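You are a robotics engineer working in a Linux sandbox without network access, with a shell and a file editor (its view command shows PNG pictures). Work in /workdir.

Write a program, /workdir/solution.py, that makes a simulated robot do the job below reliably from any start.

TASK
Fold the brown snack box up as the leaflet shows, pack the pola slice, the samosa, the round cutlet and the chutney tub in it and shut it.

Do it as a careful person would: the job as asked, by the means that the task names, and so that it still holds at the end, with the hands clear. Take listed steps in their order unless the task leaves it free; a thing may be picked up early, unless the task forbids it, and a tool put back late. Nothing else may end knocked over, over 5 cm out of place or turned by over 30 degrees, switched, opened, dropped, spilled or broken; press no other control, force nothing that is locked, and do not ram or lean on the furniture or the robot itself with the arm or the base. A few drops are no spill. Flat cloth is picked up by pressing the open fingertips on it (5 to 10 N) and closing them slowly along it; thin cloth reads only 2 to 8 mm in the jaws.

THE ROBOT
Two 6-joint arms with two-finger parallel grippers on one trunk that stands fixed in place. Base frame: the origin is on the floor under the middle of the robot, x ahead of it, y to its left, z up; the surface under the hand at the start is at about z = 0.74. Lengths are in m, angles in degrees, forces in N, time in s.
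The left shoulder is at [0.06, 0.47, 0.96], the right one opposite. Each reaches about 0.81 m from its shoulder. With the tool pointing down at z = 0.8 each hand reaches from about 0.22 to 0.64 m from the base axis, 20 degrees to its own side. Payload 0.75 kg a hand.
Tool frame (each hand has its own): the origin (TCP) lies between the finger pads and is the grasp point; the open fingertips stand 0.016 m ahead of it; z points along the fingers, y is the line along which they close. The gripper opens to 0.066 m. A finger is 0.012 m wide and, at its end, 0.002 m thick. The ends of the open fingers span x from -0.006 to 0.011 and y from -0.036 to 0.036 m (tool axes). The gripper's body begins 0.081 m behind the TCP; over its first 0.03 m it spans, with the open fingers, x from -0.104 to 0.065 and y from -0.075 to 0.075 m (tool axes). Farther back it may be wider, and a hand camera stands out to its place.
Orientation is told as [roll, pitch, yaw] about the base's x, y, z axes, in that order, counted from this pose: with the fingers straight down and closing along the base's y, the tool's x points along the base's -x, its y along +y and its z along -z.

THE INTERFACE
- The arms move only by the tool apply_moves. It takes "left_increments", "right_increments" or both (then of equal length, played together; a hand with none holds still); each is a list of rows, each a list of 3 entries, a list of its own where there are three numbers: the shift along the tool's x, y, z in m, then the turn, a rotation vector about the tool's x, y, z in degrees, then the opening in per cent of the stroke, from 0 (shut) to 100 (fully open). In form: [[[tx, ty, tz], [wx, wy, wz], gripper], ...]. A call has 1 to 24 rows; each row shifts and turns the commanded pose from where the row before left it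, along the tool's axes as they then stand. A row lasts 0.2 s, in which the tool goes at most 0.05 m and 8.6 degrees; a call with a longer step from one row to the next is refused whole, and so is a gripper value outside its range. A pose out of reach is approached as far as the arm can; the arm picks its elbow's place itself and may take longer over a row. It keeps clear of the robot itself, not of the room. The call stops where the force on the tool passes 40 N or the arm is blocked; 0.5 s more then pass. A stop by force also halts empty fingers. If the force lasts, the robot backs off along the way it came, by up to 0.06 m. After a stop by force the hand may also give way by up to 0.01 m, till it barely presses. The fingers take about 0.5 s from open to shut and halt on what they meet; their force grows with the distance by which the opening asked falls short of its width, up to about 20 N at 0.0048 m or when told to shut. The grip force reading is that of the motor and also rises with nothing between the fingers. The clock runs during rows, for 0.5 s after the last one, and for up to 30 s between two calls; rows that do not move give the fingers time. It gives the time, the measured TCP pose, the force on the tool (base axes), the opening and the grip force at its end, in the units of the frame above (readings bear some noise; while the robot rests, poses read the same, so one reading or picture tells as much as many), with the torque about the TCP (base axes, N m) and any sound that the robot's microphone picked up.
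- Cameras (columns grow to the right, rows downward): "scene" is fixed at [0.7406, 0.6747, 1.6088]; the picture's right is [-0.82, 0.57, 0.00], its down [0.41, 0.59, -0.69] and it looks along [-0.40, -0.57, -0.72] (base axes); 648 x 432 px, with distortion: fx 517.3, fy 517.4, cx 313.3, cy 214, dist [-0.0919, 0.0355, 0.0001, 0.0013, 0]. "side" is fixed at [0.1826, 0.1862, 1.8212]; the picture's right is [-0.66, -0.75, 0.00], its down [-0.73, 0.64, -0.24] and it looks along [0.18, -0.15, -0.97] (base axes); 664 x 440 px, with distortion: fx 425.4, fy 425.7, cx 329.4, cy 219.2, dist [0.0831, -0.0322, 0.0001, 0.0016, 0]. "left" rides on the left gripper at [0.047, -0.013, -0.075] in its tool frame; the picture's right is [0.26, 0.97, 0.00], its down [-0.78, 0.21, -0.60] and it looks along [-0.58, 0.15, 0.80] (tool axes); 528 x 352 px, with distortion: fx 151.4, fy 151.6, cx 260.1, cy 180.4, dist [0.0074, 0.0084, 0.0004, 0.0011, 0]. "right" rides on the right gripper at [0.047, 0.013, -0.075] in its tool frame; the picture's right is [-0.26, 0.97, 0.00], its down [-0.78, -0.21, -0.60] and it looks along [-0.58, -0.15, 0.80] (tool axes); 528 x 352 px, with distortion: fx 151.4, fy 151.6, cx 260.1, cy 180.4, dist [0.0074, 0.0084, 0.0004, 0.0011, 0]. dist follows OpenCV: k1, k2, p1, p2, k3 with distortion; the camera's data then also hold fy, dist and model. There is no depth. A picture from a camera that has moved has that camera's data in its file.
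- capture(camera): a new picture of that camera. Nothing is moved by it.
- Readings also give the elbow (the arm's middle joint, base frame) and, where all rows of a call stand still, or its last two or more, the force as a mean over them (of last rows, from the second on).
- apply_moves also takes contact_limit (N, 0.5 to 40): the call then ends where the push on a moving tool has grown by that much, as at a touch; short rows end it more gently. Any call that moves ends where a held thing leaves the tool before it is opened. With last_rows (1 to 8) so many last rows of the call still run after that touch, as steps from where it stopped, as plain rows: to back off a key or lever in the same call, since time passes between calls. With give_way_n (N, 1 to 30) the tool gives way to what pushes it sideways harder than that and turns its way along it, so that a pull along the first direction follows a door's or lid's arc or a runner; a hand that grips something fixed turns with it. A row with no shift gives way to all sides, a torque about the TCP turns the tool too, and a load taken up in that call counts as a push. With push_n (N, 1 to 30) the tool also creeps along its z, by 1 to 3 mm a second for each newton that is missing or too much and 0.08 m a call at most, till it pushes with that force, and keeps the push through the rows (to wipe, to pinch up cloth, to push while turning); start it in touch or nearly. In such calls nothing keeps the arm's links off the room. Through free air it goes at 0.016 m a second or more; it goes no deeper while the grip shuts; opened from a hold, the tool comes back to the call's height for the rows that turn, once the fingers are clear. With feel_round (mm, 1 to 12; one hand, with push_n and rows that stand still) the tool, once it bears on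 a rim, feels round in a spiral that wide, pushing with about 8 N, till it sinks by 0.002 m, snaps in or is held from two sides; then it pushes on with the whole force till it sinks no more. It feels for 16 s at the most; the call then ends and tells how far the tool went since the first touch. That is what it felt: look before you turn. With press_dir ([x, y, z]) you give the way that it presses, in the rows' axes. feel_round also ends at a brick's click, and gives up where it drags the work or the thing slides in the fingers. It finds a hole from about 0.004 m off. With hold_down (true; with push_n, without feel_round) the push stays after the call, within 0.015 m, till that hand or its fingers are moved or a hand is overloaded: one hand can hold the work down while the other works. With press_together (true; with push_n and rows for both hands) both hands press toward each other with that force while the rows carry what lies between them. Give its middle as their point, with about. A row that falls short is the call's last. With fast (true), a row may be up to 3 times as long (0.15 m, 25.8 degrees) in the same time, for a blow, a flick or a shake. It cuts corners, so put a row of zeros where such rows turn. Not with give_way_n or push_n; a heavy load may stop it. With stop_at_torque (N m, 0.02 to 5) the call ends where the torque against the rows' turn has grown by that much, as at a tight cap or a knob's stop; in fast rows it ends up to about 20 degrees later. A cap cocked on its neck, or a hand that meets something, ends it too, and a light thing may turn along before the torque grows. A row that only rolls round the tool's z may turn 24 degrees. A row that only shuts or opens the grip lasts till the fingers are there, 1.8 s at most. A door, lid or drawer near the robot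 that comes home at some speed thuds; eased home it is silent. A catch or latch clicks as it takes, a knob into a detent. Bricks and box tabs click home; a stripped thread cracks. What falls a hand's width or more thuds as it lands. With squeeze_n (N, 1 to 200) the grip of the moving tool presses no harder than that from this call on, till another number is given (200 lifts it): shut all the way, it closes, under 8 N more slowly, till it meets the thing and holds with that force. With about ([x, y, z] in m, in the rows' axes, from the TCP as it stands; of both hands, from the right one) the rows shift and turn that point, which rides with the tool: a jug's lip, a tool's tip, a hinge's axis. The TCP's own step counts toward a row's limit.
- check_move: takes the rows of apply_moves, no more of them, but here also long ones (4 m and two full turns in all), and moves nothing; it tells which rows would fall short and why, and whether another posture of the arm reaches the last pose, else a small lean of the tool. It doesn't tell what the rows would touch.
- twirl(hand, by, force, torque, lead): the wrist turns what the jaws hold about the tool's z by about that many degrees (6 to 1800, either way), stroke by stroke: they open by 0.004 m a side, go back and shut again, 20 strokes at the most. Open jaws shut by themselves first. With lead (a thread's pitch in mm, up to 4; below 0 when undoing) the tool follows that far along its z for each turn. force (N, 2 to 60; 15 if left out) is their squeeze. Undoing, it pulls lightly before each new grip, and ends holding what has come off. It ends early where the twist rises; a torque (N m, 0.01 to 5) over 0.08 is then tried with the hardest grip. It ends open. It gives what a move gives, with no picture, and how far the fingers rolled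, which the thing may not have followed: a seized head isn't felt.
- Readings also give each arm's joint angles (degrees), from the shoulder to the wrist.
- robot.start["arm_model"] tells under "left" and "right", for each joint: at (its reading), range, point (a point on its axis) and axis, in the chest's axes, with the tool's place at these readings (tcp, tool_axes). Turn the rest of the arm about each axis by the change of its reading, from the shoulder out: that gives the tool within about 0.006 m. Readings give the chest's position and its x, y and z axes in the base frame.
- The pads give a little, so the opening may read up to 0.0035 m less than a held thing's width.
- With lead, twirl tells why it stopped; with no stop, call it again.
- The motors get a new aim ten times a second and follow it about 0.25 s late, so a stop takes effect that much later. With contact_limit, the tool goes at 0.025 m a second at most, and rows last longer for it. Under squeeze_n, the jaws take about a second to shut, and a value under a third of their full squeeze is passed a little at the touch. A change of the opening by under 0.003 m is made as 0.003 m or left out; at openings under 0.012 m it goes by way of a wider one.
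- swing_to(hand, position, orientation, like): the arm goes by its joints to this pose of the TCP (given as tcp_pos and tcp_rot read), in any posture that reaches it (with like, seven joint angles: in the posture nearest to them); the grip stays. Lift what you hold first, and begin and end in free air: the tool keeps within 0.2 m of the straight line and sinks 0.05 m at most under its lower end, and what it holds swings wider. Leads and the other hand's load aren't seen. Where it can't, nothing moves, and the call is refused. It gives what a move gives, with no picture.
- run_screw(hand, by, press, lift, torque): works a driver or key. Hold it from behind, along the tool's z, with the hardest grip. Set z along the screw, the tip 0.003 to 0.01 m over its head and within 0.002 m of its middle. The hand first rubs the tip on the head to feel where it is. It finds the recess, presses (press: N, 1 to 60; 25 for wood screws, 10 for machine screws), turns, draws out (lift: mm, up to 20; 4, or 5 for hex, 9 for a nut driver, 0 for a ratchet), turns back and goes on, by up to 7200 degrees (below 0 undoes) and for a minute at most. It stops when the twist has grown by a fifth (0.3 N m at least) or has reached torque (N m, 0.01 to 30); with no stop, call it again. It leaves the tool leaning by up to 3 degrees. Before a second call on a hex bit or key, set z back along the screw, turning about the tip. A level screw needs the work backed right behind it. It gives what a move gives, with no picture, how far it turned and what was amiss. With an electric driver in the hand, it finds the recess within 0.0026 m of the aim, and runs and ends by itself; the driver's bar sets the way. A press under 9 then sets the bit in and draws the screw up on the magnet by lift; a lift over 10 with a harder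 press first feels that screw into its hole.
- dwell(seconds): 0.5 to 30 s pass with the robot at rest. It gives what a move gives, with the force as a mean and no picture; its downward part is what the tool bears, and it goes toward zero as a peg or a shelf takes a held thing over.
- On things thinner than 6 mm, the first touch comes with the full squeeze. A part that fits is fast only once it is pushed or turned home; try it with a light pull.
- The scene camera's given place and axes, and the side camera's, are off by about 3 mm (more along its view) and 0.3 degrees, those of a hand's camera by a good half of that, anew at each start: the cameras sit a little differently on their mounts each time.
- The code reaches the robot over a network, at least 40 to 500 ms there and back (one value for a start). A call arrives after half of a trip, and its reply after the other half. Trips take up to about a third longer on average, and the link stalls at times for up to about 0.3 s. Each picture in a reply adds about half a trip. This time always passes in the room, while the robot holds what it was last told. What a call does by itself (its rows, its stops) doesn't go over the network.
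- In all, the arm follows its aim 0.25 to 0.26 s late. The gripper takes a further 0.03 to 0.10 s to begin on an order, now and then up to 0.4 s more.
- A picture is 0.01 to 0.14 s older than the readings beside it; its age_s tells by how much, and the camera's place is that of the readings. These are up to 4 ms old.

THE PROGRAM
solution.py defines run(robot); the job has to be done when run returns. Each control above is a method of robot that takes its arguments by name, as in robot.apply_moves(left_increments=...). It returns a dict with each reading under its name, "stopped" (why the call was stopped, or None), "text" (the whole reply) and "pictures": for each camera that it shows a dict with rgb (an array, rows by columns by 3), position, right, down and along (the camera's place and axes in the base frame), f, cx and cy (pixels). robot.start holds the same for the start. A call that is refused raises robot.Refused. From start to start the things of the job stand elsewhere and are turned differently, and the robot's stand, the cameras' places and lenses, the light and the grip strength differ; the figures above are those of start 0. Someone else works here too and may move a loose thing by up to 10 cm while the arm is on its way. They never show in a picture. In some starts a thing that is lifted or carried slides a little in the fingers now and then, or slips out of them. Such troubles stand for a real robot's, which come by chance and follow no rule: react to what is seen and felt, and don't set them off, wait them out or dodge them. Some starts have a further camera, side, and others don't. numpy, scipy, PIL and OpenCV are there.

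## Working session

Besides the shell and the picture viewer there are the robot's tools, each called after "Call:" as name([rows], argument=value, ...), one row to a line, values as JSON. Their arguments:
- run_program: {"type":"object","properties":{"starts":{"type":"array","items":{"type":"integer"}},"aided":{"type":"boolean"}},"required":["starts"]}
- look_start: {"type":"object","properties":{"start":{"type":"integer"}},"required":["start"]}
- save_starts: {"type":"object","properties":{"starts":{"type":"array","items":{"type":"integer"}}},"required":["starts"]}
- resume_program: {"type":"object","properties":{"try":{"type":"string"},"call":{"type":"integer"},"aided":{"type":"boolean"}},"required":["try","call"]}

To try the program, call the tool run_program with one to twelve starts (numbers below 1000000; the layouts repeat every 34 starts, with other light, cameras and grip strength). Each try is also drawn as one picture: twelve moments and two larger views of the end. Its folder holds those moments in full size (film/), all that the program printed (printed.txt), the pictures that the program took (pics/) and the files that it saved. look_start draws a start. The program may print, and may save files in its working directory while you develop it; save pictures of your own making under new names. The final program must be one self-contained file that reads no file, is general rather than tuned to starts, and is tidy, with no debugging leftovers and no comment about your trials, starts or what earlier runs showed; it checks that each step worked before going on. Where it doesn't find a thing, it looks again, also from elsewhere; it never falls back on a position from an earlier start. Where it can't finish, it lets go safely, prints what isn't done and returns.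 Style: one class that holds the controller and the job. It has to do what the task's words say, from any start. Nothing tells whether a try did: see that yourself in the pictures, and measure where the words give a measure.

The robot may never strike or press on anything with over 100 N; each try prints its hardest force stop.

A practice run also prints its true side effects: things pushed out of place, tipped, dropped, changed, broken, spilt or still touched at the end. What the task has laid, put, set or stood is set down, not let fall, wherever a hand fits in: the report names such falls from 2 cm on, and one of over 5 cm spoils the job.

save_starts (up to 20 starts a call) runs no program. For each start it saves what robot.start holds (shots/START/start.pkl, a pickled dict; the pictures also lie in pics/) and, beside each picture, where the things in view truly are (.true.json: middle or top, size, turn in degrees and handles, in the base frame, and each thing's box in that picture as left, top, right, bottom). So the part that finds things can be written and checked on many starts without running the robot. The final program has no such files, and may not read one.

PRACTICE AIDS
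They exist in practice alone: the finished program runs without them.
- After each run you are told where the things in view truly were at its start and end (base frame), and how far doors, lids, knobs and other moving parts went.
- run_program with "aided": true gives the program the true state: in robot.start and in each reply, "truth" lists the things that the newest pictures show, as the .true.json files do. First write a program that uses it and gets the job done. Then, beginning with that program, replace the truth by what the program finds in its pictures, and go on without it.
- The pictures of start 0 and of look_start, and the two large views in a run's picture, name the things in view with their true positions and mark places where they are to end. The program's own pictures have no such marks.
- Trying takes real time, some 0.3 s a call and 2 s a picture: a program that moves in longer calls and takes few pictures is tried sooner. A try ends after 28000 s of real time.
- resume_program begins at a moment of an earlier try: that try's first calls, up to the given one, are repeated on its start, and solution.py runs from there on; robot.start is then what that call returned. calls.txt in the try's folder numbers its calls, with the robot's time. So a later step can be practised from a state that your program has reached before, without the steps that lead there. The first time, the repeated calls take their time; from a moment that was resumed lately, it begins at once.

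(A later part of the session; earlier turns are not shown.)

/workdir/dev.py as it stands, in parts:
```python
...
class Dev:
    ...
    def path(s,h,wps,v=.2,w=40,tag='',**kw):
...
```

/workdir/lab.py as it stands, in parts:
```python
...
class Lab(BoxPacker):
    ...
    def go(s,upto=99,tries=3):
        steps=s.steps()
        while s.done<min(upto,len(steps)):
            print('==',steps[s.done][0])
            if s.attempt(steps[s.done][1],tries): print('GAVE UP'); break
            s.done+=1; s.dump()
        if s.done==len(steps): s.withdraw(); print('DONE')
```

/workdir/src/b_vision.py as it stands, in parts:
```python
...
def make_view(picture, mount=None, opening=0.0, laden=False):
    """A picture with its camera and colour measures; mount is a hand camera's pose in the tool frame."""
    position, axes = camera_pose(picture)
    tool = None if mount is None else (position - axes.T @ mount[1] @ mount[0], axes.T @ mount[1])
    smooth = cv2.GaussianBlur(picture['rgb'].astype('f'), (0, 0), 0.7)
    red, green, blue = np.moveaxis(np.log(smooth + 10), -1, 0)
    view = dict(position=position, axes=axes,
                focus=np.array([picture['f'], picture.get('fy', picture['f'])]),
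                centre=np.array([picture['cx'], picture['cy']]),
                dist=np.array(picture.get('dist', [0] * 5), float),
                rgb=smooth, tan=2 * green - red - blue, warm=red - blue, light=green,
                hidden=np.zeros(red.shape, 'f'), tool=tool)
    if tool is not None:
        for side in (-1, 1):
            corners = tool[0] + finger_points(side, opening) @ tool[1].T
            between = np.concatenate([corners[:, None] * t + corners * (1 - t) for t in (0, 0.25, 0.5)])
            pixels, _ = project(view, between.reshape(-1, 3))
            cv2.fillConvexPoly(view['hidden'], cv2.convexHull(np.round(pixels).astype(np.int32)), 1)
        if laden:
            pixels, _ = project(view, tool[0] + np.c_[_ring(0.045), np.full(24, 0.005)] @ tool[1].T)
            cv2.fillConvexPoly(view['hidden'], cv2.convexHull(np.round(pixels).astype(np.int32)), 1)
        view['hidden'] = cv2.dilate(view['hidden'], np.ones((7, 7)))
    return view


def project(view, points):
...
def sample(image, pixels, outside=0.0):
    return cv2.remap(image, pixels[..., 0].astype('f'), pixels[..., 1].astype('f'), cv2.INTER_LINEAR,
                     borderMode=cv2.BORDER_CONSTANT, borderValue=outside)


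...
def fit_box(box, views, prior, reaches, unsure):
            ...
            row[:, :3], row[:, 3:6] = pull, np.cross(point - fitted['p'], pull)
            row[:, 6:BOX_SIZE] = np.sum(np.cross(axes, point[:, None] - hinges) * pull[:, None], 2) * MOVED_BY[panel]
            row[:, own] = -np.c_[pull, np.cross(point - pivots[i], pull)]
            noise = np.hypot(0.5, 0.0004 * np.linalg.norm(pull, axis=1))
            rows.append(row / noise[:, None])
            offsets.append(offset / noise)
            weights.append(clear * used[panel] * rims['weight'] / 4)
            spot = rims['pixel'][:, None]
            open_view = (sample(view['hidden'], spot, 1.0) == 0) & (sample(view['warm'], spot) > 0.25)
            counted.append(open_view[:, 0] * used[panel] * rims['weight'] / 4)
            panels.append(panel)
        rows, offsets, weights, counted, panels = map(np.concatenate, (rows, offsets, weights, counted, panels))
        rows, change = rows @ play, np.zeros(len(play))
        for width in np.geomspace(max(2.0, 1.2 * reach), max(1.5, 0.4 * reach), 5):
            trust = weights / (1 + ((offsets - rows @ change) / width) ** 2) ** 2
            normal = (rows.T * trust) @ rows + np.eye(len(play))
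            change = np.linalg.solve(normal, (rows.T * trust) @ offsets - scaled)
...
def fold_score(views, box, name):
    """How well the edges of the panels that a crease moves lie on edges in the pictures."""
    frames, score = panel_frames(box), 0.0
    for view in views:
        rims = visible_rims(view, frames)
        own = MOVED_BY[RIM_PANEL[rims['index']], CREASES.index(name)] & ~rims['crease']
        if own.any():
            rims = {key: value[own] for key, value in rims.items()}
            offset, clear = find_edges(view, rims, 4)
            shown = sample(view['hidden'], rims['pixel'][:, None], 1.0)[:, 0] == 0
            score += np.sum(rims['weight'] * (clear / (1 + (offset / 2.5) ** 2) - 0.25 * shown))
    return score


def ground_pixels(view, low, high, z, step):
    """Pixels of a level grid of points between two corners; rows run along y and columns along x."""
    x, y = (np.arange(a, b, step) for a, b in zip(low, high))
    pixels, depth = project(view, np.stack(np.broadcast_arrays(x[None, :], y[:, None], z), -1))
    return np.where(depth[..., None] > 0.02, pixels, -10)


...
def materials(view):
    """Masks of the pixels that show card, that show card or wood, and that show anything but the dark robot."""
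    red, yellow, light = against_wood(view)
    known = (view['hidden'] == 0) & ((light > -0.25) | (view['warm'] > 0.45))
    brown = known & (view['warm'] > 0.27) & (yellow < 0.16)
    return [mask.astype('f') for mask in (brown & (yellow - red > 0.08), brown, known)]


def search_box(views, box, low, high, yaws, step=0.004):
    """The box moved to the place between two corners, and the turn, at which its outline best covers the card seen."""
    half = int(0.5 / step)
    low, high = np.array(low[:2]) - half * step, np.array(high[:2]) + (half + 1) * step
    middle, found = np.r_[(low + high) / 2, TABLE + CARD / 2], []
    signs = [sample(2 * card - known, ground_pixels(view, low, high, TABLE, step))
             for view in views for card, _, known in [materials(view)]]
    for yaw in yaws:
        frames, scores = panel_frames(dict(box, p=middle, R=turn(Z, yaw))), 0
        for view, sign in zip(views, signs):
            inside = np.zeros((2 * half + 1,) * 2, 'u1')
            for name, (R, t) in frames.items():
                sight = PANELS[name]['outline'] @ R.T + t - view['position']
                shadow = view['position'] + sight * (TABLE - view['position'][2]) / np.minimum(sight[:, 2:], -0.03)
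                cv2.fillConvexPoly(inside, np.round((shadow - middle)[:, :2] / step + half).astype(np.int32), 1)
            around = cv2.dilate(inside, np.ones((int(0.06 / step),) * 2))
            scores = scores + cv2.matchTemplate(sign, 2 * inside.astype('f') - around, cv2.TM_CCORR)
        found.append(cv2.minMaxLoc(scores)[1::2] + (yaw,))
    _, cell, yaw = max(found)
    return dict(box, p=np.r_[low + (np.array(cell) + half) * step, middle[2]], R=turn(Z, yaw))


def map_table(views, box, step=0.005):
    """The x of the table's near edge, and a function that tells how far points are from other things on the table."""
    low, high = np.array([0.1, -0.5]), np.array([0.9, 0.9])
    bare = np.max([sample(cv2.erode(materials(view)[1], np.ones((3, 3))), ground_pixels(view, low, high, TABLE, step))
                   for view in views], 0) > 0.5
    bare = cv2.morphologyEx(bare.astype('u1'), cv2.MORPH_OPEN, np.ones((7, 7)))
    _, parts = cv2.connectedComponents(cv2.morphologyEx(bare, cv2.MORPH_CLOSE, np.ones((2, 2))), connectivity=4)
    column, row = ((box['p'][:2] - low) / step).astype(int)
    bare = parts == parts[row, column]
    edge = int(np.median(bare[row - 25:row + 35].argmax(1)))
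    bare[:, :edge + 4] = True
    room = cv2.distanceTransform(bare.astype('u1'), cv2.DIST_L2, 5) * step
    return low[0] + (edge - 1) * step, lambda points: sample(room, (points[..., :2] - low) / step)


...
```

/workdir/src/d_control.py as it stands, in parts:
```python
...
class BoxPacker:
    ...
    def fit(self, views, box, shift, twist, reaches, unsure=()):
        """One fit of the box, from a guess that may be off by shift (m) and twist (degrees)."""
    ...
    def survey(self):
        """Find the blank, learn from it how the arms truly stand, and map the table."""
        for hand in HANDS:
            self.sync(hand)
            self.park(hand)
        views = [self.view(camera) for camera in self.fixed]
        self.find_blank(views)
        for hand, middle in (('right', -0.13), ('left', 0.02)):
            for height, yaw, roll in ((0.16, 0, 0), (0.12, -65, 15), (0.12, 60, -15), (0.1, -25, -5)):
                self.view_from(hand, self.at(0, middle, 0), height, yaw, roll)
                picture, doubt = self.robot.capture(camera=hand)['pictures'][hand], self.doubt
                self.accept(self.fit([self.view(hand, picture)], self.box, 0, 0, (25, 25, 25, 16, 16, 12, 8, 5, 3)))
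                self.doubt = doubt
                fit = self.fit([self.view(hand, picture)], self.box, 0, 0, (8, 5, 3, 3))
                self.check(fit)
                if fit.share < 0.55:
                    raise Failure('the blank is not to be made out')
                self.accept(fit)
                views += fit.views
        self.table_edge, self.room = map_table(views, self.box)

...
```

```bash
cd /workdir && cat src/g_pack.py src/h_job.py lab.py off.py o.sh oo.sh solution.py; ls runs/063_start21; cat runs/063_start21/out.txt
```

```text
    # ------------------------------------------------------------ packing

    def spot_food(self, name, views, low, high, step=0.002):
        """The clearest sight of a food between two corners, on whatever it lies, or None."""
        view, seen = max(((view, match_food(view, name, low, high, BOARD, step)) for view in views),
                         key=lambda pair: pair[1].score)
        if seen.score < 0.55:
            return None
        around = np.c_[seen.p[:2] + _ring(0.04), np.full(24, BOARD)]
        pixels = project(view, around)[0][None]
        white = (sample(view['warm'], pixels, 1.0) < 0.3) & (sample(view['light'], pixels) > 4.4)
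        inside = abs((seen.p - self.box['p']) @ self.box['R'])[:2].max() < 0.095
        if inside or white.mean() < 0.15:
            seen = match_food(view, name, seen.p - 0.015, seen.p + 0.015, TABLE + CARD * inside, step)
        seen.inside = inside
        return seen

    def find_food(self, name, hint=None):
        """Find a food with the fixed cameras or by looking over the table, and then from close by."""
        hand, low, high = 'right', (0.2, -0.55), (0.78, 0.3)
        for point in (hint, None, (0.35, -0.2), (0.55, -0.2), self.box['p'], (0.4, -0.4), (0.6, -0.35), (0.3, -0.05)):
            if point is not None:
                self.view_from(hand, np.r_[point[:2], TABLE], 0.1 if point is hint else 0.17)
            if point is hint:
                seen = hint is not None and self.spot_food(name, [self.view(hand)], hint - 0.05, hint + 0.05)
            else:
                views = [self.view(camera) for camera in (hand, *self.fixed)[point is None:]]
                seen = self.spot_food(name, views, low, high)
                if seen:
                    self.view_from(hand, seen.p, 0.1)
                    seen = self.spot_food(name, [self.view(hand)], seen.p - 0.05, seen.p + 0.05)
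            if seen:
                return seen
        raise Failure(f'the {name} is not to be seen')

    def in_box(self, points):
        """Points of the table's plane in the box's frame."""
        return (points - self.box['p'][:2]) @ self.box['R'][:2, :2]

    def plan_carry(self, name, seen):
        """The easiest grip on a food with which it can also be set down in a free part of the box."""
        arm, food = self.arms['right'], FOODS[name]
        card = card_points(self.box)
        card = card[card[:, 2] > TABLE + 0.012]
        packed = [self.box['p'][:2] + outline @ self.box['R'][:2, :2].T for outline in self.packed.values()]
        around = np.concatenate([card] + [np.c_[outline, np.full(len(outline), TABLE + z)]
                                          for outline in packed for z in (0.01, 0.025)])
        spots = [spot for spot in (self.at(x, y, CARD) for x, y in SPOTS)
                 if all(gap(outline, [spot]) > 0.025 for outline in packed)]
        options = sorted(((lean, tilt) for lean in (0, 12, -12, 22, -22, 30, -30, 37, -37, 43, -43)
                          for tilt in (0, 8, -8, 15, -15, 22, -22)), key=lambda way: abs(way[0]) + 4 * abs(way[1]))

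        def grip(p, yaw, way, middle, lean, tilt):
            R = turn(Z, yaw + way - 90) @ turn(X, tilt) @ turn(Y, lean) @ DOWN
            point = p + turn(Z, yaw) @ middle + (0.011 + 0.012 * np.sin(np.radians(abs(tilt)))) * Z
            return dict(p=point - R @ [0.003, 0, 0.009], R=R)

        def effort(pose, opening, rise):
            """How awkward it is to go down to a pose, or None where that is out of reach or touches something."""
            if np.linalg.norm(pose['p'] - 0.19 * pose['R'][:, 2] - arm.points[1]) > 0.68:
                return None
            if any(hand_gap(pose, opening, around - up * Z) < 0.005 for up in (0, 0.015, 0.03)):
                return None
            joints = track(arm, [pose, dict(pose, p=pose['p'] + rise * Z)], 14)
            return None if joints is None else abs(np.degrees(joints[0, 5])) / 6 - min(np.degrees(joints[0, 2]), 60)

        @functools.cache
        def picks(lean, tilt):
            found = [(cost, way + flip, middle, width) for way, middle, width in food.grips for flip in (0, 180)
                     if (cost := effort(grip(seen.p, seen.yaw, way + flip, middle, lean, tilt), width + 0.014, 0.04)) is not None]
            return sorted(found, key=lambda pick: pick[0])[:2]

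        for spot in spots:
            for lean, tilt in options:
                for _, way, middle, width in picks(lean, tilt):
                    places = []
                    for yaw in range(0, 360, 15):
                        local = food_outline(name, np.zeros(3), yaw - yaw_of(self.box['R']))
                        p = spot - self.box['R'] @ np.r_[(local.max(0) + local.min(0)) / 2, 0]
                        outline, pose = food_outline(name, p, yaw), grip(p, yaw, way, middle, lean, tilt / 2)
                        if (abs(self.in_box(outline)).max() < 0.083 and all(gap(other, outline) > 0.005 for other in packed)
                                and (cost := effort(pose, width + 0.012, 0.06)) is not None):
                            places.append((cost, yaw, pose))
                    if places:
                        return (grip(seen.p, seen.yaw, way, middle, lean, tilt),
                                min(places, key=lambda place: place[:2])[2], width)
        raise Failure(f'the {name} cannot be reached')

    def set_down(self, pose):
        """Lower a held food until it rests, let it go and draw the fingers out."""
        hand = 'right'
        self.follow(hand, [dict(pose, p=pose['p'] + 0.05 * Z)], speed=0.08)
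        self.settle(hand)
        self.follow(hand, [dict(p=pose['p'] + 0.015 * Z)], speed=0.08)
        self.follow(hand, [dict(p=pose['p'] - 0.0015 * Z), dict(rows=2)], speed=0.03)
        self.trace(hand, 'set')
        self.follow(hand, [dict(opening=max(self.reading[hand + '_opening'], 0.03) + 0.011, rows=5)], squeeze_n=200)
        self.arms[hand].laden = False
        p, R = self.aimed(hand)
        self.follow(hand, [dict(p=p - 0.03 * R[:, 2]), dict(p=p - 0.03 * R[:, 2] + 0.045 * Z)], speed=0.07)

    def carry(self, name, seen):
        """Take a food gently to its place in the box and set it down; returns that place."""
        hand, period = 'right', FOODS[name].period
        pick, place, width = self.plan_carry(name, seen)
        self.travel(hand, pick['p'] + 0.04 * Z, pick['R'], STROKE)
        self.settle(hand)
        again = self.spot_food(name, [self.view(hand)], seen.p - 0.012, seen.p + 0.012, 0.001)
        self.trace(hand, f'again {again and (again.p - seen.p, again.yaw - seen.yaw, again.score)}')
        if not again or abs((again.yaw - seen.yaw + period / 2) % period - period / 2) > 15:
            raise Failure(f'the {name} has moved')
        pick['p'] = pick['p'] + again.p - seen.p
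        self.follow(hand, [dict(p=pick['p'] + 0.026 * Z, opening=min(STROKE, width + (0.014 if seen.inside else 0.024)))],
                    speed=0.06)
        self.settle(hand)
        self.follow(hand, [pick], speed=0.05)
        self.follow(hand, [dict(opening=0, rows=9)], squeeze_n=4)
        self.trace(hand, 'grip')

        def check_grip():
            if self.reading[hand + '_opening'] < 0.55 * width:
                raise Failure(f'the {name} is not in the fingers')

        check_grip()
        self.arms[hand].laden, planned = True, self.box
        try:
            self.follow(hand, [dict(p=pick['p'] + 0.012 * Z), dict(rows=3)], speed=0.04)
            check_grip()
            self.travel(hand, place['p'] + 0.06 * Z, place['R'], None, place['p'][2] + 0.06 - TABLE, True)
            check_grip()
            self.look(hand)
            swivel = self.box['R'] @ planned['R'].T
            place = dict(p=self.box['p'] + swivel @ (place['p'] - planned['p']), R=swivel @ place['R'])
            if track(self.arms[hand], [dict(place, p=place['p'] + 0.05 * Z), place], 10) is None:
                raise Failure('the box has moved')
        except Failure:
            self.follow(hand, [dict(opening=0, rows=3)], squeeze_n=4)
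            if self.reading[hand + '_opening'] > 0.55 * width:
                self.travel(hand, pick['p'] + 0.05 * Z, pick['R'], None, 0.085, True)
                self.set_down(pick)
            raise
        self.set_down(place)
        return place['p']

    def pack(self, name):
        """Bring a food into the box, and see that it lies there."""
        self.place_box('packing')
        seen = self.find_food(name)
        self.trace('right', f'seen {name} {seen}')
        if not (seen.inside and abs(self.in_box(food_outline(name, seen.p, seen.yaw))).max() < 0.088):
            seen = self.find_food(name, self.carry(name, seen))
            self.trace('right', f'seen {name} {seen}')
        outline = self.in_box(food_outline(name, seen.p, seen.yaw))
        if abs(outline).max() > 0.094:
            raise Failure(f'the {name} is not in the box')
        self.packed[name] = outline

    # ------------------------------------------------------------ the steps

    def raise_sides(self):
        for _ in range(2):
            waiting = [name for name in ('near side', 'far side') if self.box[name] < 84]
            if len(waiting) < 2 and waiting:
                self.place_box('sides')
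            ways = {name: way for name in waiting if (way := self.flap_way(name))}
            if waiting and not ways:
                raise Failure('the sides are out of reach')
            if waiting:
                self.fold_flap(max(ways, key=lambda name: (self.box[name] // 12, ways[name][2] - abs(ways[name][1][1]))), 89)

    def turn_ears(self):
        for name, stay in (('far front ear', 88), ('near front ear', 88), ('far back ear', 93), ('near back ear', 93)):
            if self.box[name] < stay - 4:
                self.place_box('sides')
                self.fold_ear(name, stay)

    def crease_flange(self):
        self.place_box('sides')
        self.fold_flap('top', 96)

    def close_front(self):
        if self.box['front'] < 84:
            self.place_box('front')
            self.hold_down('left', 0.04, 25)
            if self.box['front'] < 25:
                self.lift_front()
            self.roll_front()
            self.lift_off('left')
        if self.box['front'] < 84:
            raise Failure('the front wall is not locked')

    def fold_lid_flaps(self):
        for name, stay in (('near wing', 93), ('far wing', 93), ('tuck', 54)):
            if self.box[name] < stay - 4:
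                self.place_box('lid')
                self.fold_flap(name, stay)

    def raise_back(self):
        if self.box['back'] < 20:
            self.place_box('lid')
            self.hold_down('right', -0.01, 18)
            self.raise_lid()
        if self.box['back'] < 20:
            raise Failure('the back wall does not stay up')

    def shut_lid(self):
        if self.box['back'] + self.box['lid'] < 175:
            self.push_lid()
            self.tuck_in()
            self.park('left')
            self.view_from('right', self.at(0, -0.06, 0), 0.2)
            self.look('right', *self.fixed)
        if self.box['back'] + self.box['lid'] < 175:
            raise Failure('the lid does not stay shut')

    def recover(self):
        """After a mishap, clear the hands and see how things stand."""
        self.withdraw()
        if self.room is not None:
            self.view_from('left', self.at(0, 0, 0), 0.2)
            self.look('left', *self.fixed)

    def steps(self):
        return ([('finding the blank', self.survey), ('raising the sides', self.raise_sides),
                 ('turning the ears in', self.turn_ears), ('creasing the front wall', self.crease_flange),
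                 ('locking the front wall', self.close_front), ('folding the lid\'s flaps', self.fold_lid_flaps),
                 ('raising the back wall', self.raise_back)]
                + [(f'packing the {name}', functools.partial(self.pack, name)) for name in FOODS]
                + [('shutting the lid', self.shut_lid)])

    def attempt(self, step, tries=5):
        """Do a step, again after each mishap; returns the last trouble, or None once it has worked."""
        trouble = None
        for _ in range(tries):
            try:
                if trouble:
                    self.recover()
                step()
                return None
            except (Failure, self.robot.Refused) as failure:
                trouble = failure
                self.trace('left', f'TROUBLE {failure}')
                if not isinstance(failure, Failure):
                    self.drop_commands()
        return trouble

    def work(self):
        steps = self.steps()
        while steps and (trouble := self.attempt(steps[0][1])) is None:
            steps.pop(0)
        self.withdraw()
        if steps:
            print(f'Stopped because {trouble}. Not done: {", ".join(what for what, _ in steps)}.')
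        else:
            print('The box is folded, packed and shut.')


def run(robot):
    BoxPacker(robot).work()
import os,sys,pickle,glob,time,traceback
exec(compile(''.join(open(f).read() for f in sorted(glob.glob('/workdir/src/[a-y]_*.py'))),'ALL','exec'))
np.set_printoptions(precision=4,suppress=True,linewidth=220)
TN={'front':'front wall','top':'wall top','inner':'inner wall','back':'back wall','lid':'lid','tuck':'lid flap','near side':'left side','far side':'right side','near front ear':'left front ear','far front ear':'right front ear','near back ear':'left back ear','far back ear':'right back ear','near wing':'left lid wing','far wing':'right lid wing'}
def I(v): return ','.join(str(int(round(x))) for x in v)
def short(k): return ''.join(w[0] for w in k.split()) if ' ' in k else k
def draw(view,box,scale=1):
    im=cv2.resize(view['rgb'].clip(0,255).astype('u1')[...,::-1],None,fx=scale,fy=scale,interpolation=cv2.INTER_CUBIC)
    r=visible_rims(view,panel_frames(box))
    if len(r['index']):
        off,cl=find_edges(view,r,3)
        for p,b,o,c in zip(r['pixel'],r['bare'],off,cl):
            col=((0,255,0) if b else (255,255,0)) if c>.3 and abs(o)<1.6 else (0,0,255)
            cv2.circle(im,tuple(np.round(((p+.5)*scale-.5)*16).astype(int)),int(14*scale**.5),col,-1,cv2.LINE_AA,4)
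    cs,_=cv2.findContours(cv2.resize(view['hidden'],None,fx=scale,fy=scale).astype('u1'),0,2); cv2.drawContours(im,cs,-1,(255,0,255),1)
    return im
class Spy:
    def __init__(s,robot):
        s.r=robot; s.start=robot.start; s.Refused=robot.Refused; s.T={}; s.n=0; s.up(robot.start); s.pics=[]
    def up(s,r):
        for t in r.get('truth') or []: s.T[t['name'].replace('brown snack box','').strip()]=t
    def __getattr__(s,k):
        def f(**kw):
            r=getattr(s.r,k)(**kw); s.up(r); s.n+=1
            if k=='capture': s.pics.append((kw['camera'],r['pictures'][kw['camera']]))
            if r.get('stopped') or 'out of reach' in r['text']: print('   !!',s.n,k,str(r.get('stopped'))[:90],[l[:90] for l in r['text'].split('\n') if 'reach' in l])
            snd=[l for l in r['text'].split('\n') if 'heard' in l]
            if snd: print('   ~~',s.n,snd)
            return r
        return f
class Lab(BoxPacker):
    def __init__(s,robot,run=None,n=0):
        sys.stdout=open('out.txt','w',buffering=1); s.spy=s.robot=Spy(robot); s.k=0; s.done=0; s.last={}; s.t0=time.time()
        if run: s.load(run,n)
        else: super().__init__(s.spy)
    def tbox(s,box=None):
        T=s.spy.T; b=dict(box or s.box or flat_box(0,0,0))
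        if '' in T: b['p']=np.array(T['']['centre'][:2]+[.7415]); b['R']=turn(Z,T['']['yaw'])
        for k,n in TN.items():
            if n in T: b[k]=T[n]['now']
        return b
    def ang(s):
        T=s.spy.T
        if '' not in T: return ''
        b=T['']; now={short(k):T[n]['now'] for k,n in TN.items() if n in T}; now['T']=np.array(b['centre'][:2]+[b['yaw']/1e3])*1e3; now['tilt']=b['tilt']
        ch=[k for k in now if np.max(abs(now[k]-s.last.get(k,0)))>.9]; s.last.update({k:now[k] for k in ch})
        return ' '.join(f"{k}={I(np.atleast_1d(now[k]))}" for k in ch)
    def trace(s,h,tag=''):
        if s.box is None: return print(tag)
        r=s.reading; p,R=s.pose(h); a,A=s.aimed(h); Rb=s.box['R']
        print(f"{s.spy.n:3d} {tag} {h[0]}",I(Rb.T@(p-s.at(0,0,0))*1e3),'e',I(Rb.T@(p-a)*1e3),'F',I(Rb.T@r[h+'_wrist_force']),'o',round(r[h+'_opening']*1e3,1),s.ang())
        if 'TROUBLE' in tag and 'stopped' not in tag: print('   ',' < '.join(f.name for f in traceback.extract_tb(sys.exc_info()[2])[::-1][:4]))
    show=trace
    def check(s,fit):
        if fit.share<.7: print(f'   weak {fit.found:.0f} {fit.share:.2f} views {len(fit.views)}'); [cv2.imwrite(f'weak{s.spy.n:04d}_{i}.jpg',draw(v,fit.box,1.5)) for i,v in enumerate(fit.views)]
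    def accept(s,fit):
        old=s.box or fit.box; super().accept(fit); b=s.box; t=s.tbox()
        print(f"{s.spy.n:3d} FIT {fit.found:.0f} {fit.share:.2f} d",I((b['p']-t['p'])[:2]*1e3),round(yaw_of(b['R'])-yaw_of(t['R']),1),' '.join(f"{short(k)}={b[k]:.0f}/{t[k]:.0f}"+'!'*int(abs(b[k]-t[k])>5) for k in CREASES if k in s.unsure or abs(b[k]-t[k])>4 or abs(b[k]-old[k])>4))
        for i,v in enumerate(fit.views): cv2.imwrite(f'fit{s.spy.n:04d}_{i}.jpg',draw(v,b,1.5))
    def look(s,*c):
        st=s.state(); s.spy.pics=[]
        try: return super().look(*c)
        finally: pickle.dump((st,{k:v for k,v in s.reading.items() if k!='pictures'},c,s.spy.pics,s.tbox()),open(f'look{s.spy.n:04d}.pkl','wb'))
    def state(s):
        d={k:v for k,v in s.__dict__.items() if k not in('robot','spy','reading','room','t0')}
        if s.room is not None: d['room_']=[c.cell_contents for c in s.room.__closure__]
        return pickle.dumps(dict(d,TT=s.spy.T))
    def setstate(s,b):
        s.__dict__.update(pickle.loads(b)); s.room=None
        if hasattr(s,'room_'):
            low,room,step=s.room_; s.room=lambda points: sample(room,(points[...,:2]-low)/step)
    def dump(s):
        open(f'state{s.spy.n}.pkl','wb').write(s.state()); print('dump',s.spy.n,'step',s.done,f'real {time.time()-s.t0:.0f}s')
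    def load(s,run,n):
        s.setstate(open(glob.glob(f'/workdir/runs/{run}*/state{n}.pkl')[0],'rb').read()); s.spy.T=s.TT; s.spy.up(s.spy.start); c=s.clicks; s.note(s.spy.start); s.clicks=c; s.spy.n=n
    def go(s,upto=99,tries=3):
        steps=s.steps()
        while s.done<min(upto,len(steps)):
            print('==',steps[s.done][0])
            if s.attempt(steps[s.done][1],tries): print('GAVE UP'); break
            s.done+=1; s.dump()
        if s.done==len(steps): s.withdraw(); print('DONE')
from lab import *
class Off(Lab):
    def __init__(s,run,n):
        s.setstate(open(glob.glob(f'/workdir/runs/{run}*/state{n}.pkl')[0],'rb').read())
#!/bin/bash
r=$(ls -d runs/* | tail -1); cat $r/out.txt | cut -c1-${1:-330}
#!/bin/bash
# usage: oo.sh 'a|b|c' (angles to hide)
./o.sh 400 | sed -E "s/ ($1)=[-0-9./]*//g" | cut -c1-200
import sys; sys.path.insert(0,'/workdir')
from lab import *
def run(robot):
    Lab(robot).go(1)
calls.txt
film
film.png
fit0006_0.jpg
fit0006_1.jpg
fit0008_0.jpg
fit0010_0.jpg
fit0016_0.jpg
fit0016_1.jpg
fit0018_0.jpg
fit0020_0.jpg
fit0026_0.jpg
fit0026_1.jpg
fit0028_0.jpg
fit0030_0.jpg
out.txt
pics
printed.txt
solution.py
weak0010_0.jpg
weak0018_0.jpg
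weak0020_0.jpg
weak0028_0.jpg
weak0030_0.jpg
== finding the blank
  6 FIT 283 0.78 d -1,-3 0.4 
  8 FIT 112 0.73 d -1,-2 0.3 
  8 FIT 112 0.73 d -2,-1 0.3 
 10 FIT 95 0.50 d -2,0 0.3 
   weak 95 0.50 views 1
 10 TROUBLE the blank is not to be made out l -178,529,259 e 1,-2,-1 F 2,1,0 o 65.9 T=282,41,-21
    survey < attempt
 16 FIT 281 0.78 d -2,0 0.3 
 18 FIT 105 0.70 d -2,0 0.3 
   weak 106 0.70 views 1
 18 FIT 106 0.70 d -2,0 0.3 
 20 FIT 92 0.45 d -2,0 0.3 
   weak 92 0.45 views 1
 20 TROUBLE the blank is not to be made out l -178,529,259 e 0,0,0 F 0,1,0 o 65.9 
    survey < attempt
 26 FIT 279 0.77 d -2,0 0.3 
 28 FIT 105 0.69 d -2,0 0.3 
   weak 105 0.69 views 1
 28 FIT 105 0.69 d -2,0 0.3 
 30 FIT 98 0.47 d -2,0 0.3 
   weak 98 0.47 views 1
 30 TROUBLE the blank is not to be made out l -177,528,259 e 0,0,0 F 0,0,0 o 65.9 
    survey < attempt
GAVE UP
```

View /workdir/runs/063_start21/weak0010_0.jpg

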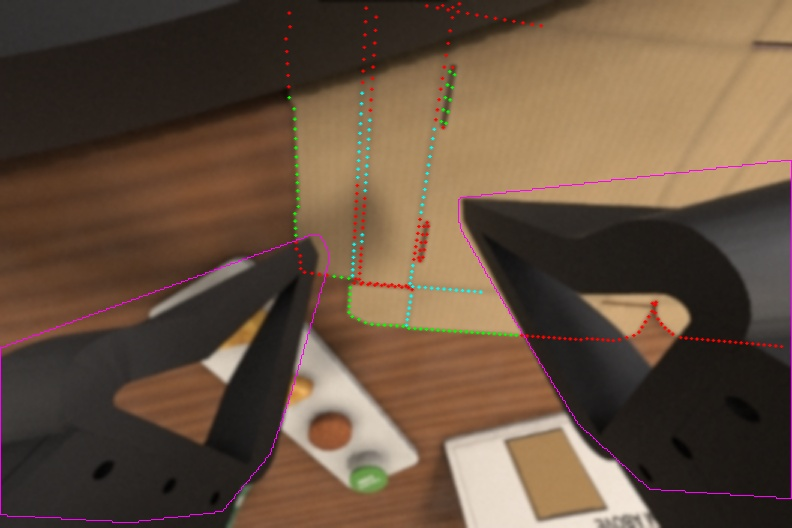

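```bash
cd /workdir && python3 - <<'E'
import re
p='src/b_vision.py'; s=open(p).read()
s=s.replace("""        view['hidden'] = cv2.dilate(view['hidden'], np.ones((7, 7)))
    return view
""","""        view['hidden'] = cv2.dilate(view['hidden'], np.ones((7, 7)))
    view['card'], view['brown'], view['known'] = materials(view)
    return view
""")
s=s.replace("open_view = (sample(view['hidden'], spot, 1.0) == 0) & (sample(view['warm'], spot) > 0.25)","open_view = (sample(view['known'], spot) > 0.9) & (sample(view['warm'], spot) > 0.25)")
s=s.replace("""    signs = [sample(2 * card - known, ground_pixels(view, low, high, TABLE, step))
             for view in views for card, _, known in [materials(view)]]
""","""    signs = [sample(2 * view['card'] - view['known'], ground_pixels(view, low, high, TABLE, step)) for view in views]
""")
s=s.replace("cv2.erode(materials(view)[1], np.ones((3, 3)))","cv2.erode(view['brown'], np.ones((3, 3)))")
s=s.replace("shown = sample(view['hidden'], rims['pixel'][:, None], 1.0)[:, 0] == 0","shown = sample(view['known'], rims['pixel'][:, None])[:, 0] > 0.9")
open(p,'w').write(s)
p='src/d_control.py'; s=open(p).read()
s=s.replace("if fit.share < 0.55:","if fit.share < 0.4:")
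open(p,'w').write(s)
E
cat > solution.py <<'E'
import sys; sys.path.insert(0,'/workdir')
from lab import *
def run(robot):
    Lab(robot).go(2)
E
cat > ob.sh <<'E'
#!/bin/bash
# usage: ob.sh N [from-pattern] [width]
for r in $(ls -d runs/* | tail -$1); do echo "#### $r"; sed -n "/${2:-.}/,\$p" $r/out.txt | cut -c1-${3:-200}; done
E
chmod +x ob.sh
```

```text
(no output)
```

Call:
run_program(starts=[0,21], aided=true)

```text
start 0: the program ran to its end; ended at 488 s after 266 calls; force stops 1, the hardest at 40 N; side effects: none; picture: runs/064_start0/film.png
truly, at the start (base frame, m): brown snack box middle [0.388, 0.13, 0.741], turned 22.0 degrees; pola slice middle [0.659, -0.175, 0.761], turned -89.0 degrees; brown snack box inside top [0.387, 0.132, 0.743], turned 22.0 degrees; samosa middle [0.577, -0.178, 0.759], turned -89.0 degrees; round cutlet middle [0.492, -0.18, 0.759], turned 91.0 degrees; chutney tub middle [0.409, -0.182, 0.761], turned -89.0 degrees; brown snack box left side middle [0.275, 0.086, 0.741], turned to 0.0 degrees (shut 90.0, open 0.0); brown snack box front wall middle [0.434, 0.013, 0.741], turned to -0.0 degrees (shut 90.0, open 0.0); brown snack box back wall middle [0.341, 0.247, 0.741], turned to -0.0 degrees (shut 90.0, open 0.0); brown snack box left front ear middle [0.322, -0.033, 0.741], turned to -0.0 degrees (shut 90.0, open 0.0); brown snack box left back ear middle [0.23, 0.202, 0.741], turned to 0.0 degrees (shut 90.0, open 0.0); brown snack box wall top middle [0.444, -0.012, 0.741], turned to -0.0 degrees (shut 90.0, open 0.0); brown snack box right side middle [0.5, 0.174, 0.741], turned to 0.0 degrees (shut 90.0, open 0.0); brown snack box inner wall middle [0.454, -0.037, 0.741], turned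 to 0.0 degrees (shut 90.0, open 0.0); brown snack box right front ear middle [0.547, 0.056, 0.741], turned to -0.0 degrees (shut 90.0, open 0.0); brown snack box right back ear middle [0.454, 0.291, 0.741], turned to 0.0 degrees (shut 90.0, open 0.0)
truly, at the end (base frame, m): brown snack box middle [0.413, 0.23, 0.741], turned 1.0 degrees; pola slice middle [0.659, -0.175, 0.761], turned -89.0 degrees; brown snack box inside top [0.413, 0.232, 0.743], turned 1.0 degrees; samosa middle [0.577, -0.178, 0.759], turned -89.0 degrees; round cutlet middle [0.492, -0.18, 0.759], turned 91.0 degrees; chutney tub middle [0.409, -0.182, 0.761], turned -89.0 degrees; brown snack box left side middle [0.316, 0.228, 0.766], turned to 87.8 degrees (shut 90.0, open 0.0); brown snack box left back ear middle [0.308, 0.353, 0.765], turned to -12.9 degrees (shut 90.0, open 0.0); brown snack box left front ear middle [0.312, 0.101, 0.765], turned to -12.6 degrees (shut 90.0, open 0.0); brown snack box front wall middle [0.416, 0.104, 0.742], turned to 0.3 degrees (shut 90.0, open 0.0); brown snack box back wall middle [0.411, 0.356, 0.741], turned to -0.0 degrees (shut 90.0, open 0.0); brown snack box wall top middle [0.416, 0.077, 0.742], turned to -0.1 degrees (shut 90.0, open 0.0); brown snack box right side middle [0.511, 0.232, 0.766], turned to 86.5 degrees (shut 90.0, open 0.0); brown snack box inner wall middle [0.417, 0.05, 0.742], turned to -0.1 degrees (shut 90.0, open 0.0); brown snack box right back ear middle [0.514, 0.357, 0.765], turned to -9.8 degrees (shut 90.0, open 0.0); brown snack box right front ear middle [0.519, 0.105, 0.765], turned to -9.6 degrees (shut 90.0, open 0.0)
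truly, parts that move: brown snack box left side turns from 90 (shut) to 0 (open) degrees: 0 at the start, 0 to 149.3 on the way, 87.8 at the end; brown snack box front wall turns from 90 (shut) to 0 (open) degrees: -0 at the start, -0 to 0.7 on the way, 0.3 at the end; brown snack box back wall turns from 90 (shut) to 0 (open) degrees: -0 at the start, -0 to 0.6 on the way, -0 at the end; brown snack box left front ear turns from 90 (shut) to 0 (open) degrees: -0 at the start, -31.4 to 0.3 on the way, -12.6 at the end; brown snack box left back ear turns from 90 (shut) to 0 (open) degrees: 0 at the start, -31.9 to 0.3 on the way, -12.9 at the end; brown snack box wall top turns from 90 (shut) to 0 (open) degrees: -0 at the start, -0.1 to -0 on the way, -0.1 at the end; brown snack box right side turns from 90 (shut) to 0 (open) degrees: 0 at the start, 0 to 147.5 on the way, 86.5 at the end; brown snack box inner wall turns from 90 (shut) to 0 (open) degrees: 0 at the start, -0.1 to 0 on the way, -0.1 at the end

start 21: the program ran to its end; ended at 367 s after 241 calls; force stops 1, the hardest at 40 N; side effects: snack box left side is still touched; picture: runs/064_start21/film.png
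truly, at the start (base frame, m): brown snack box middle [0.282, 0.041, 0.741], turned -21.0 degrees; pola slice middle [0.325, -0.263, 0.761], turned 106.0 degrees; brown snack box inside top [0.282, 0.043, 0.743], turned -21.0 degrees; samosa middle [0.404, -0.24, 0.759], turned 106.0 degrees; round cutlet middle [0.485, -0.217, 0.759], turned -74.0 degrees; chutney tub middle [0.565, -0.195, 0.761], turned 106.0 degrees; small white board middle [0.445, -0.229, 0.745], turned 106.0 degrees; brown snack box right front ear middle [0.35, -0.12, 0.741], turned to -0.0 degrees (shut 90.0, open 0.0); brown snack box back wall middle [0.326, 0.159, 0.741], turned to -0.0 degrees (shut 90.0, open 0.0); brown snack box right side middle [0.395, -0.001, 0.741], turned to 0.0 degrees (shut 90.0, open 0.0); brown snack box left side middle [0.169, 0.084, 0.741], turned to 0.0 degrees (shut 90.0, open 0.0); brown snack box front wall middle [0.238, -0.076, 0.741], turned to -0.0 degrees (shut 90.0, open 0.0); brown snack box inner wall middle [0.219, -0.127, 0.741], turned to 0.0 degrees (shut 90.0, open 0.0); brown snack box wall top middle [0.228, -0.102, 0.741], turned to 0.0 degrees (shut 90.0, open 0.0); green napkin middle [0.538, -0.464, 0.763], its own corners [[0.553, -0.467, 0.741], [0.571, -0.36, 0.741], [0.506, -0.395, 0.754], [0.521, -0.583, 0.741]], 23% lying open; brown snack box right back ear middle [0.439, 0.116, 0.741], turned to 0.0 degrees (shut 90.0, open 0.0)
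truly, at the end (base frame, m): brown snack box middle [0.237, 0.095, 0.742], turned -5.0 degrees; pola slice middle [0.325, -0.263, 0.761], turned 106.0 degrees; brown snack box inside top [0.237, 0.097, 0.743], turned -5.0 degrees; samosa middle [0.404, -0.24, 0.759], turned 106.0 degrees; round cutlet middle [0.485, -0.217, 0.759], turned -74.0 degrees; chutney tub middle [0.565, -0.195, 0.761], turned 106.0 degrees; brown snack box right side middle [0.336, 0.086, 0.765], turned to 81.6 degrees (shut 90.0, open 0.0); brown snack box right back ear middle [0.348, 0.211, 0.765], turned to -1.3 degrees (shut 90.0, open 0.0); brown snack box back wall middle [0.248, 0.22, 0.742], turned to -0.0 degrees (shut 90.0, open 0.0); brown snack box right front ear middle [0.326, -0.041, 0.765], turned to -1.2 degrees (shut 90.0, open 0.0); brown snack box right lid wing middle [0.369, 0.334, 0.742], turned to 0.7 degrees (shut 90.0, open 0.0); brown snack box front wall middle [0.226, -0.03, 0.742], turned to 0.1 degrees (shut 90.0, open 0.0); brown snack box lid middle [0.258, 0.34, 0.741], turned to 0.0 degrees (shut 90.0, open 0.0); brown snack box left side middle [0.117, 0.106, 0.741], turned to -0.0 degrees (shut 90.0, open 0.0); brown snack box wall top middle [0.223, -0.058, 0.742], turned to -0.1 degrees (shut 90.0, open 0.0); brown snack box inner wall middle [0.221, -0.084, 0.742], turned to -0.0 degrees (shut 90.0, open 0.0)
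truly, parts that move: brown snack box right front ear turns from 90 (shut) to 0 (open) degrees: -0 at the start, -4.6 to -0 on the way, -1.2 at the end; brown snack box back wall turns from 90 (shut) to 0 (open) degrees: -0 at the start, -0.4 to 0.2 on the way, -0 at the end; brown snack box right side turns from 90 (shut) to 0 (open) degrees: 0 at the start, 0 to 137.8 on the way, 81.6 at the end; brown snack box left side turns from 90 (shut) to 0 (open) degrees: 0 at the start, 0 to 0.4 on the way, -0 at the end; brown snack box front wall turns from 90 (shut) to 0 (open) degrees: -0 at the start, -0.1 to 0.6 on the way, 0.1 at the end; brown snack box inner wall turns from 90 (shut) to 0 (open) degrees: 0 at the start, -0.1 to 0 on the way, -0 at the end; brown snack box wall top turns from 90 (shut) to 0 (open) degrees: 0 at the start, -0.1 to 0 on the way, -0.1 at the end; brown snack box right back ear turns from 90 (shut) to 0 (open) degrees: 0 at the start, -4.8 to 0.1 on the way, -1.3 at the end
```

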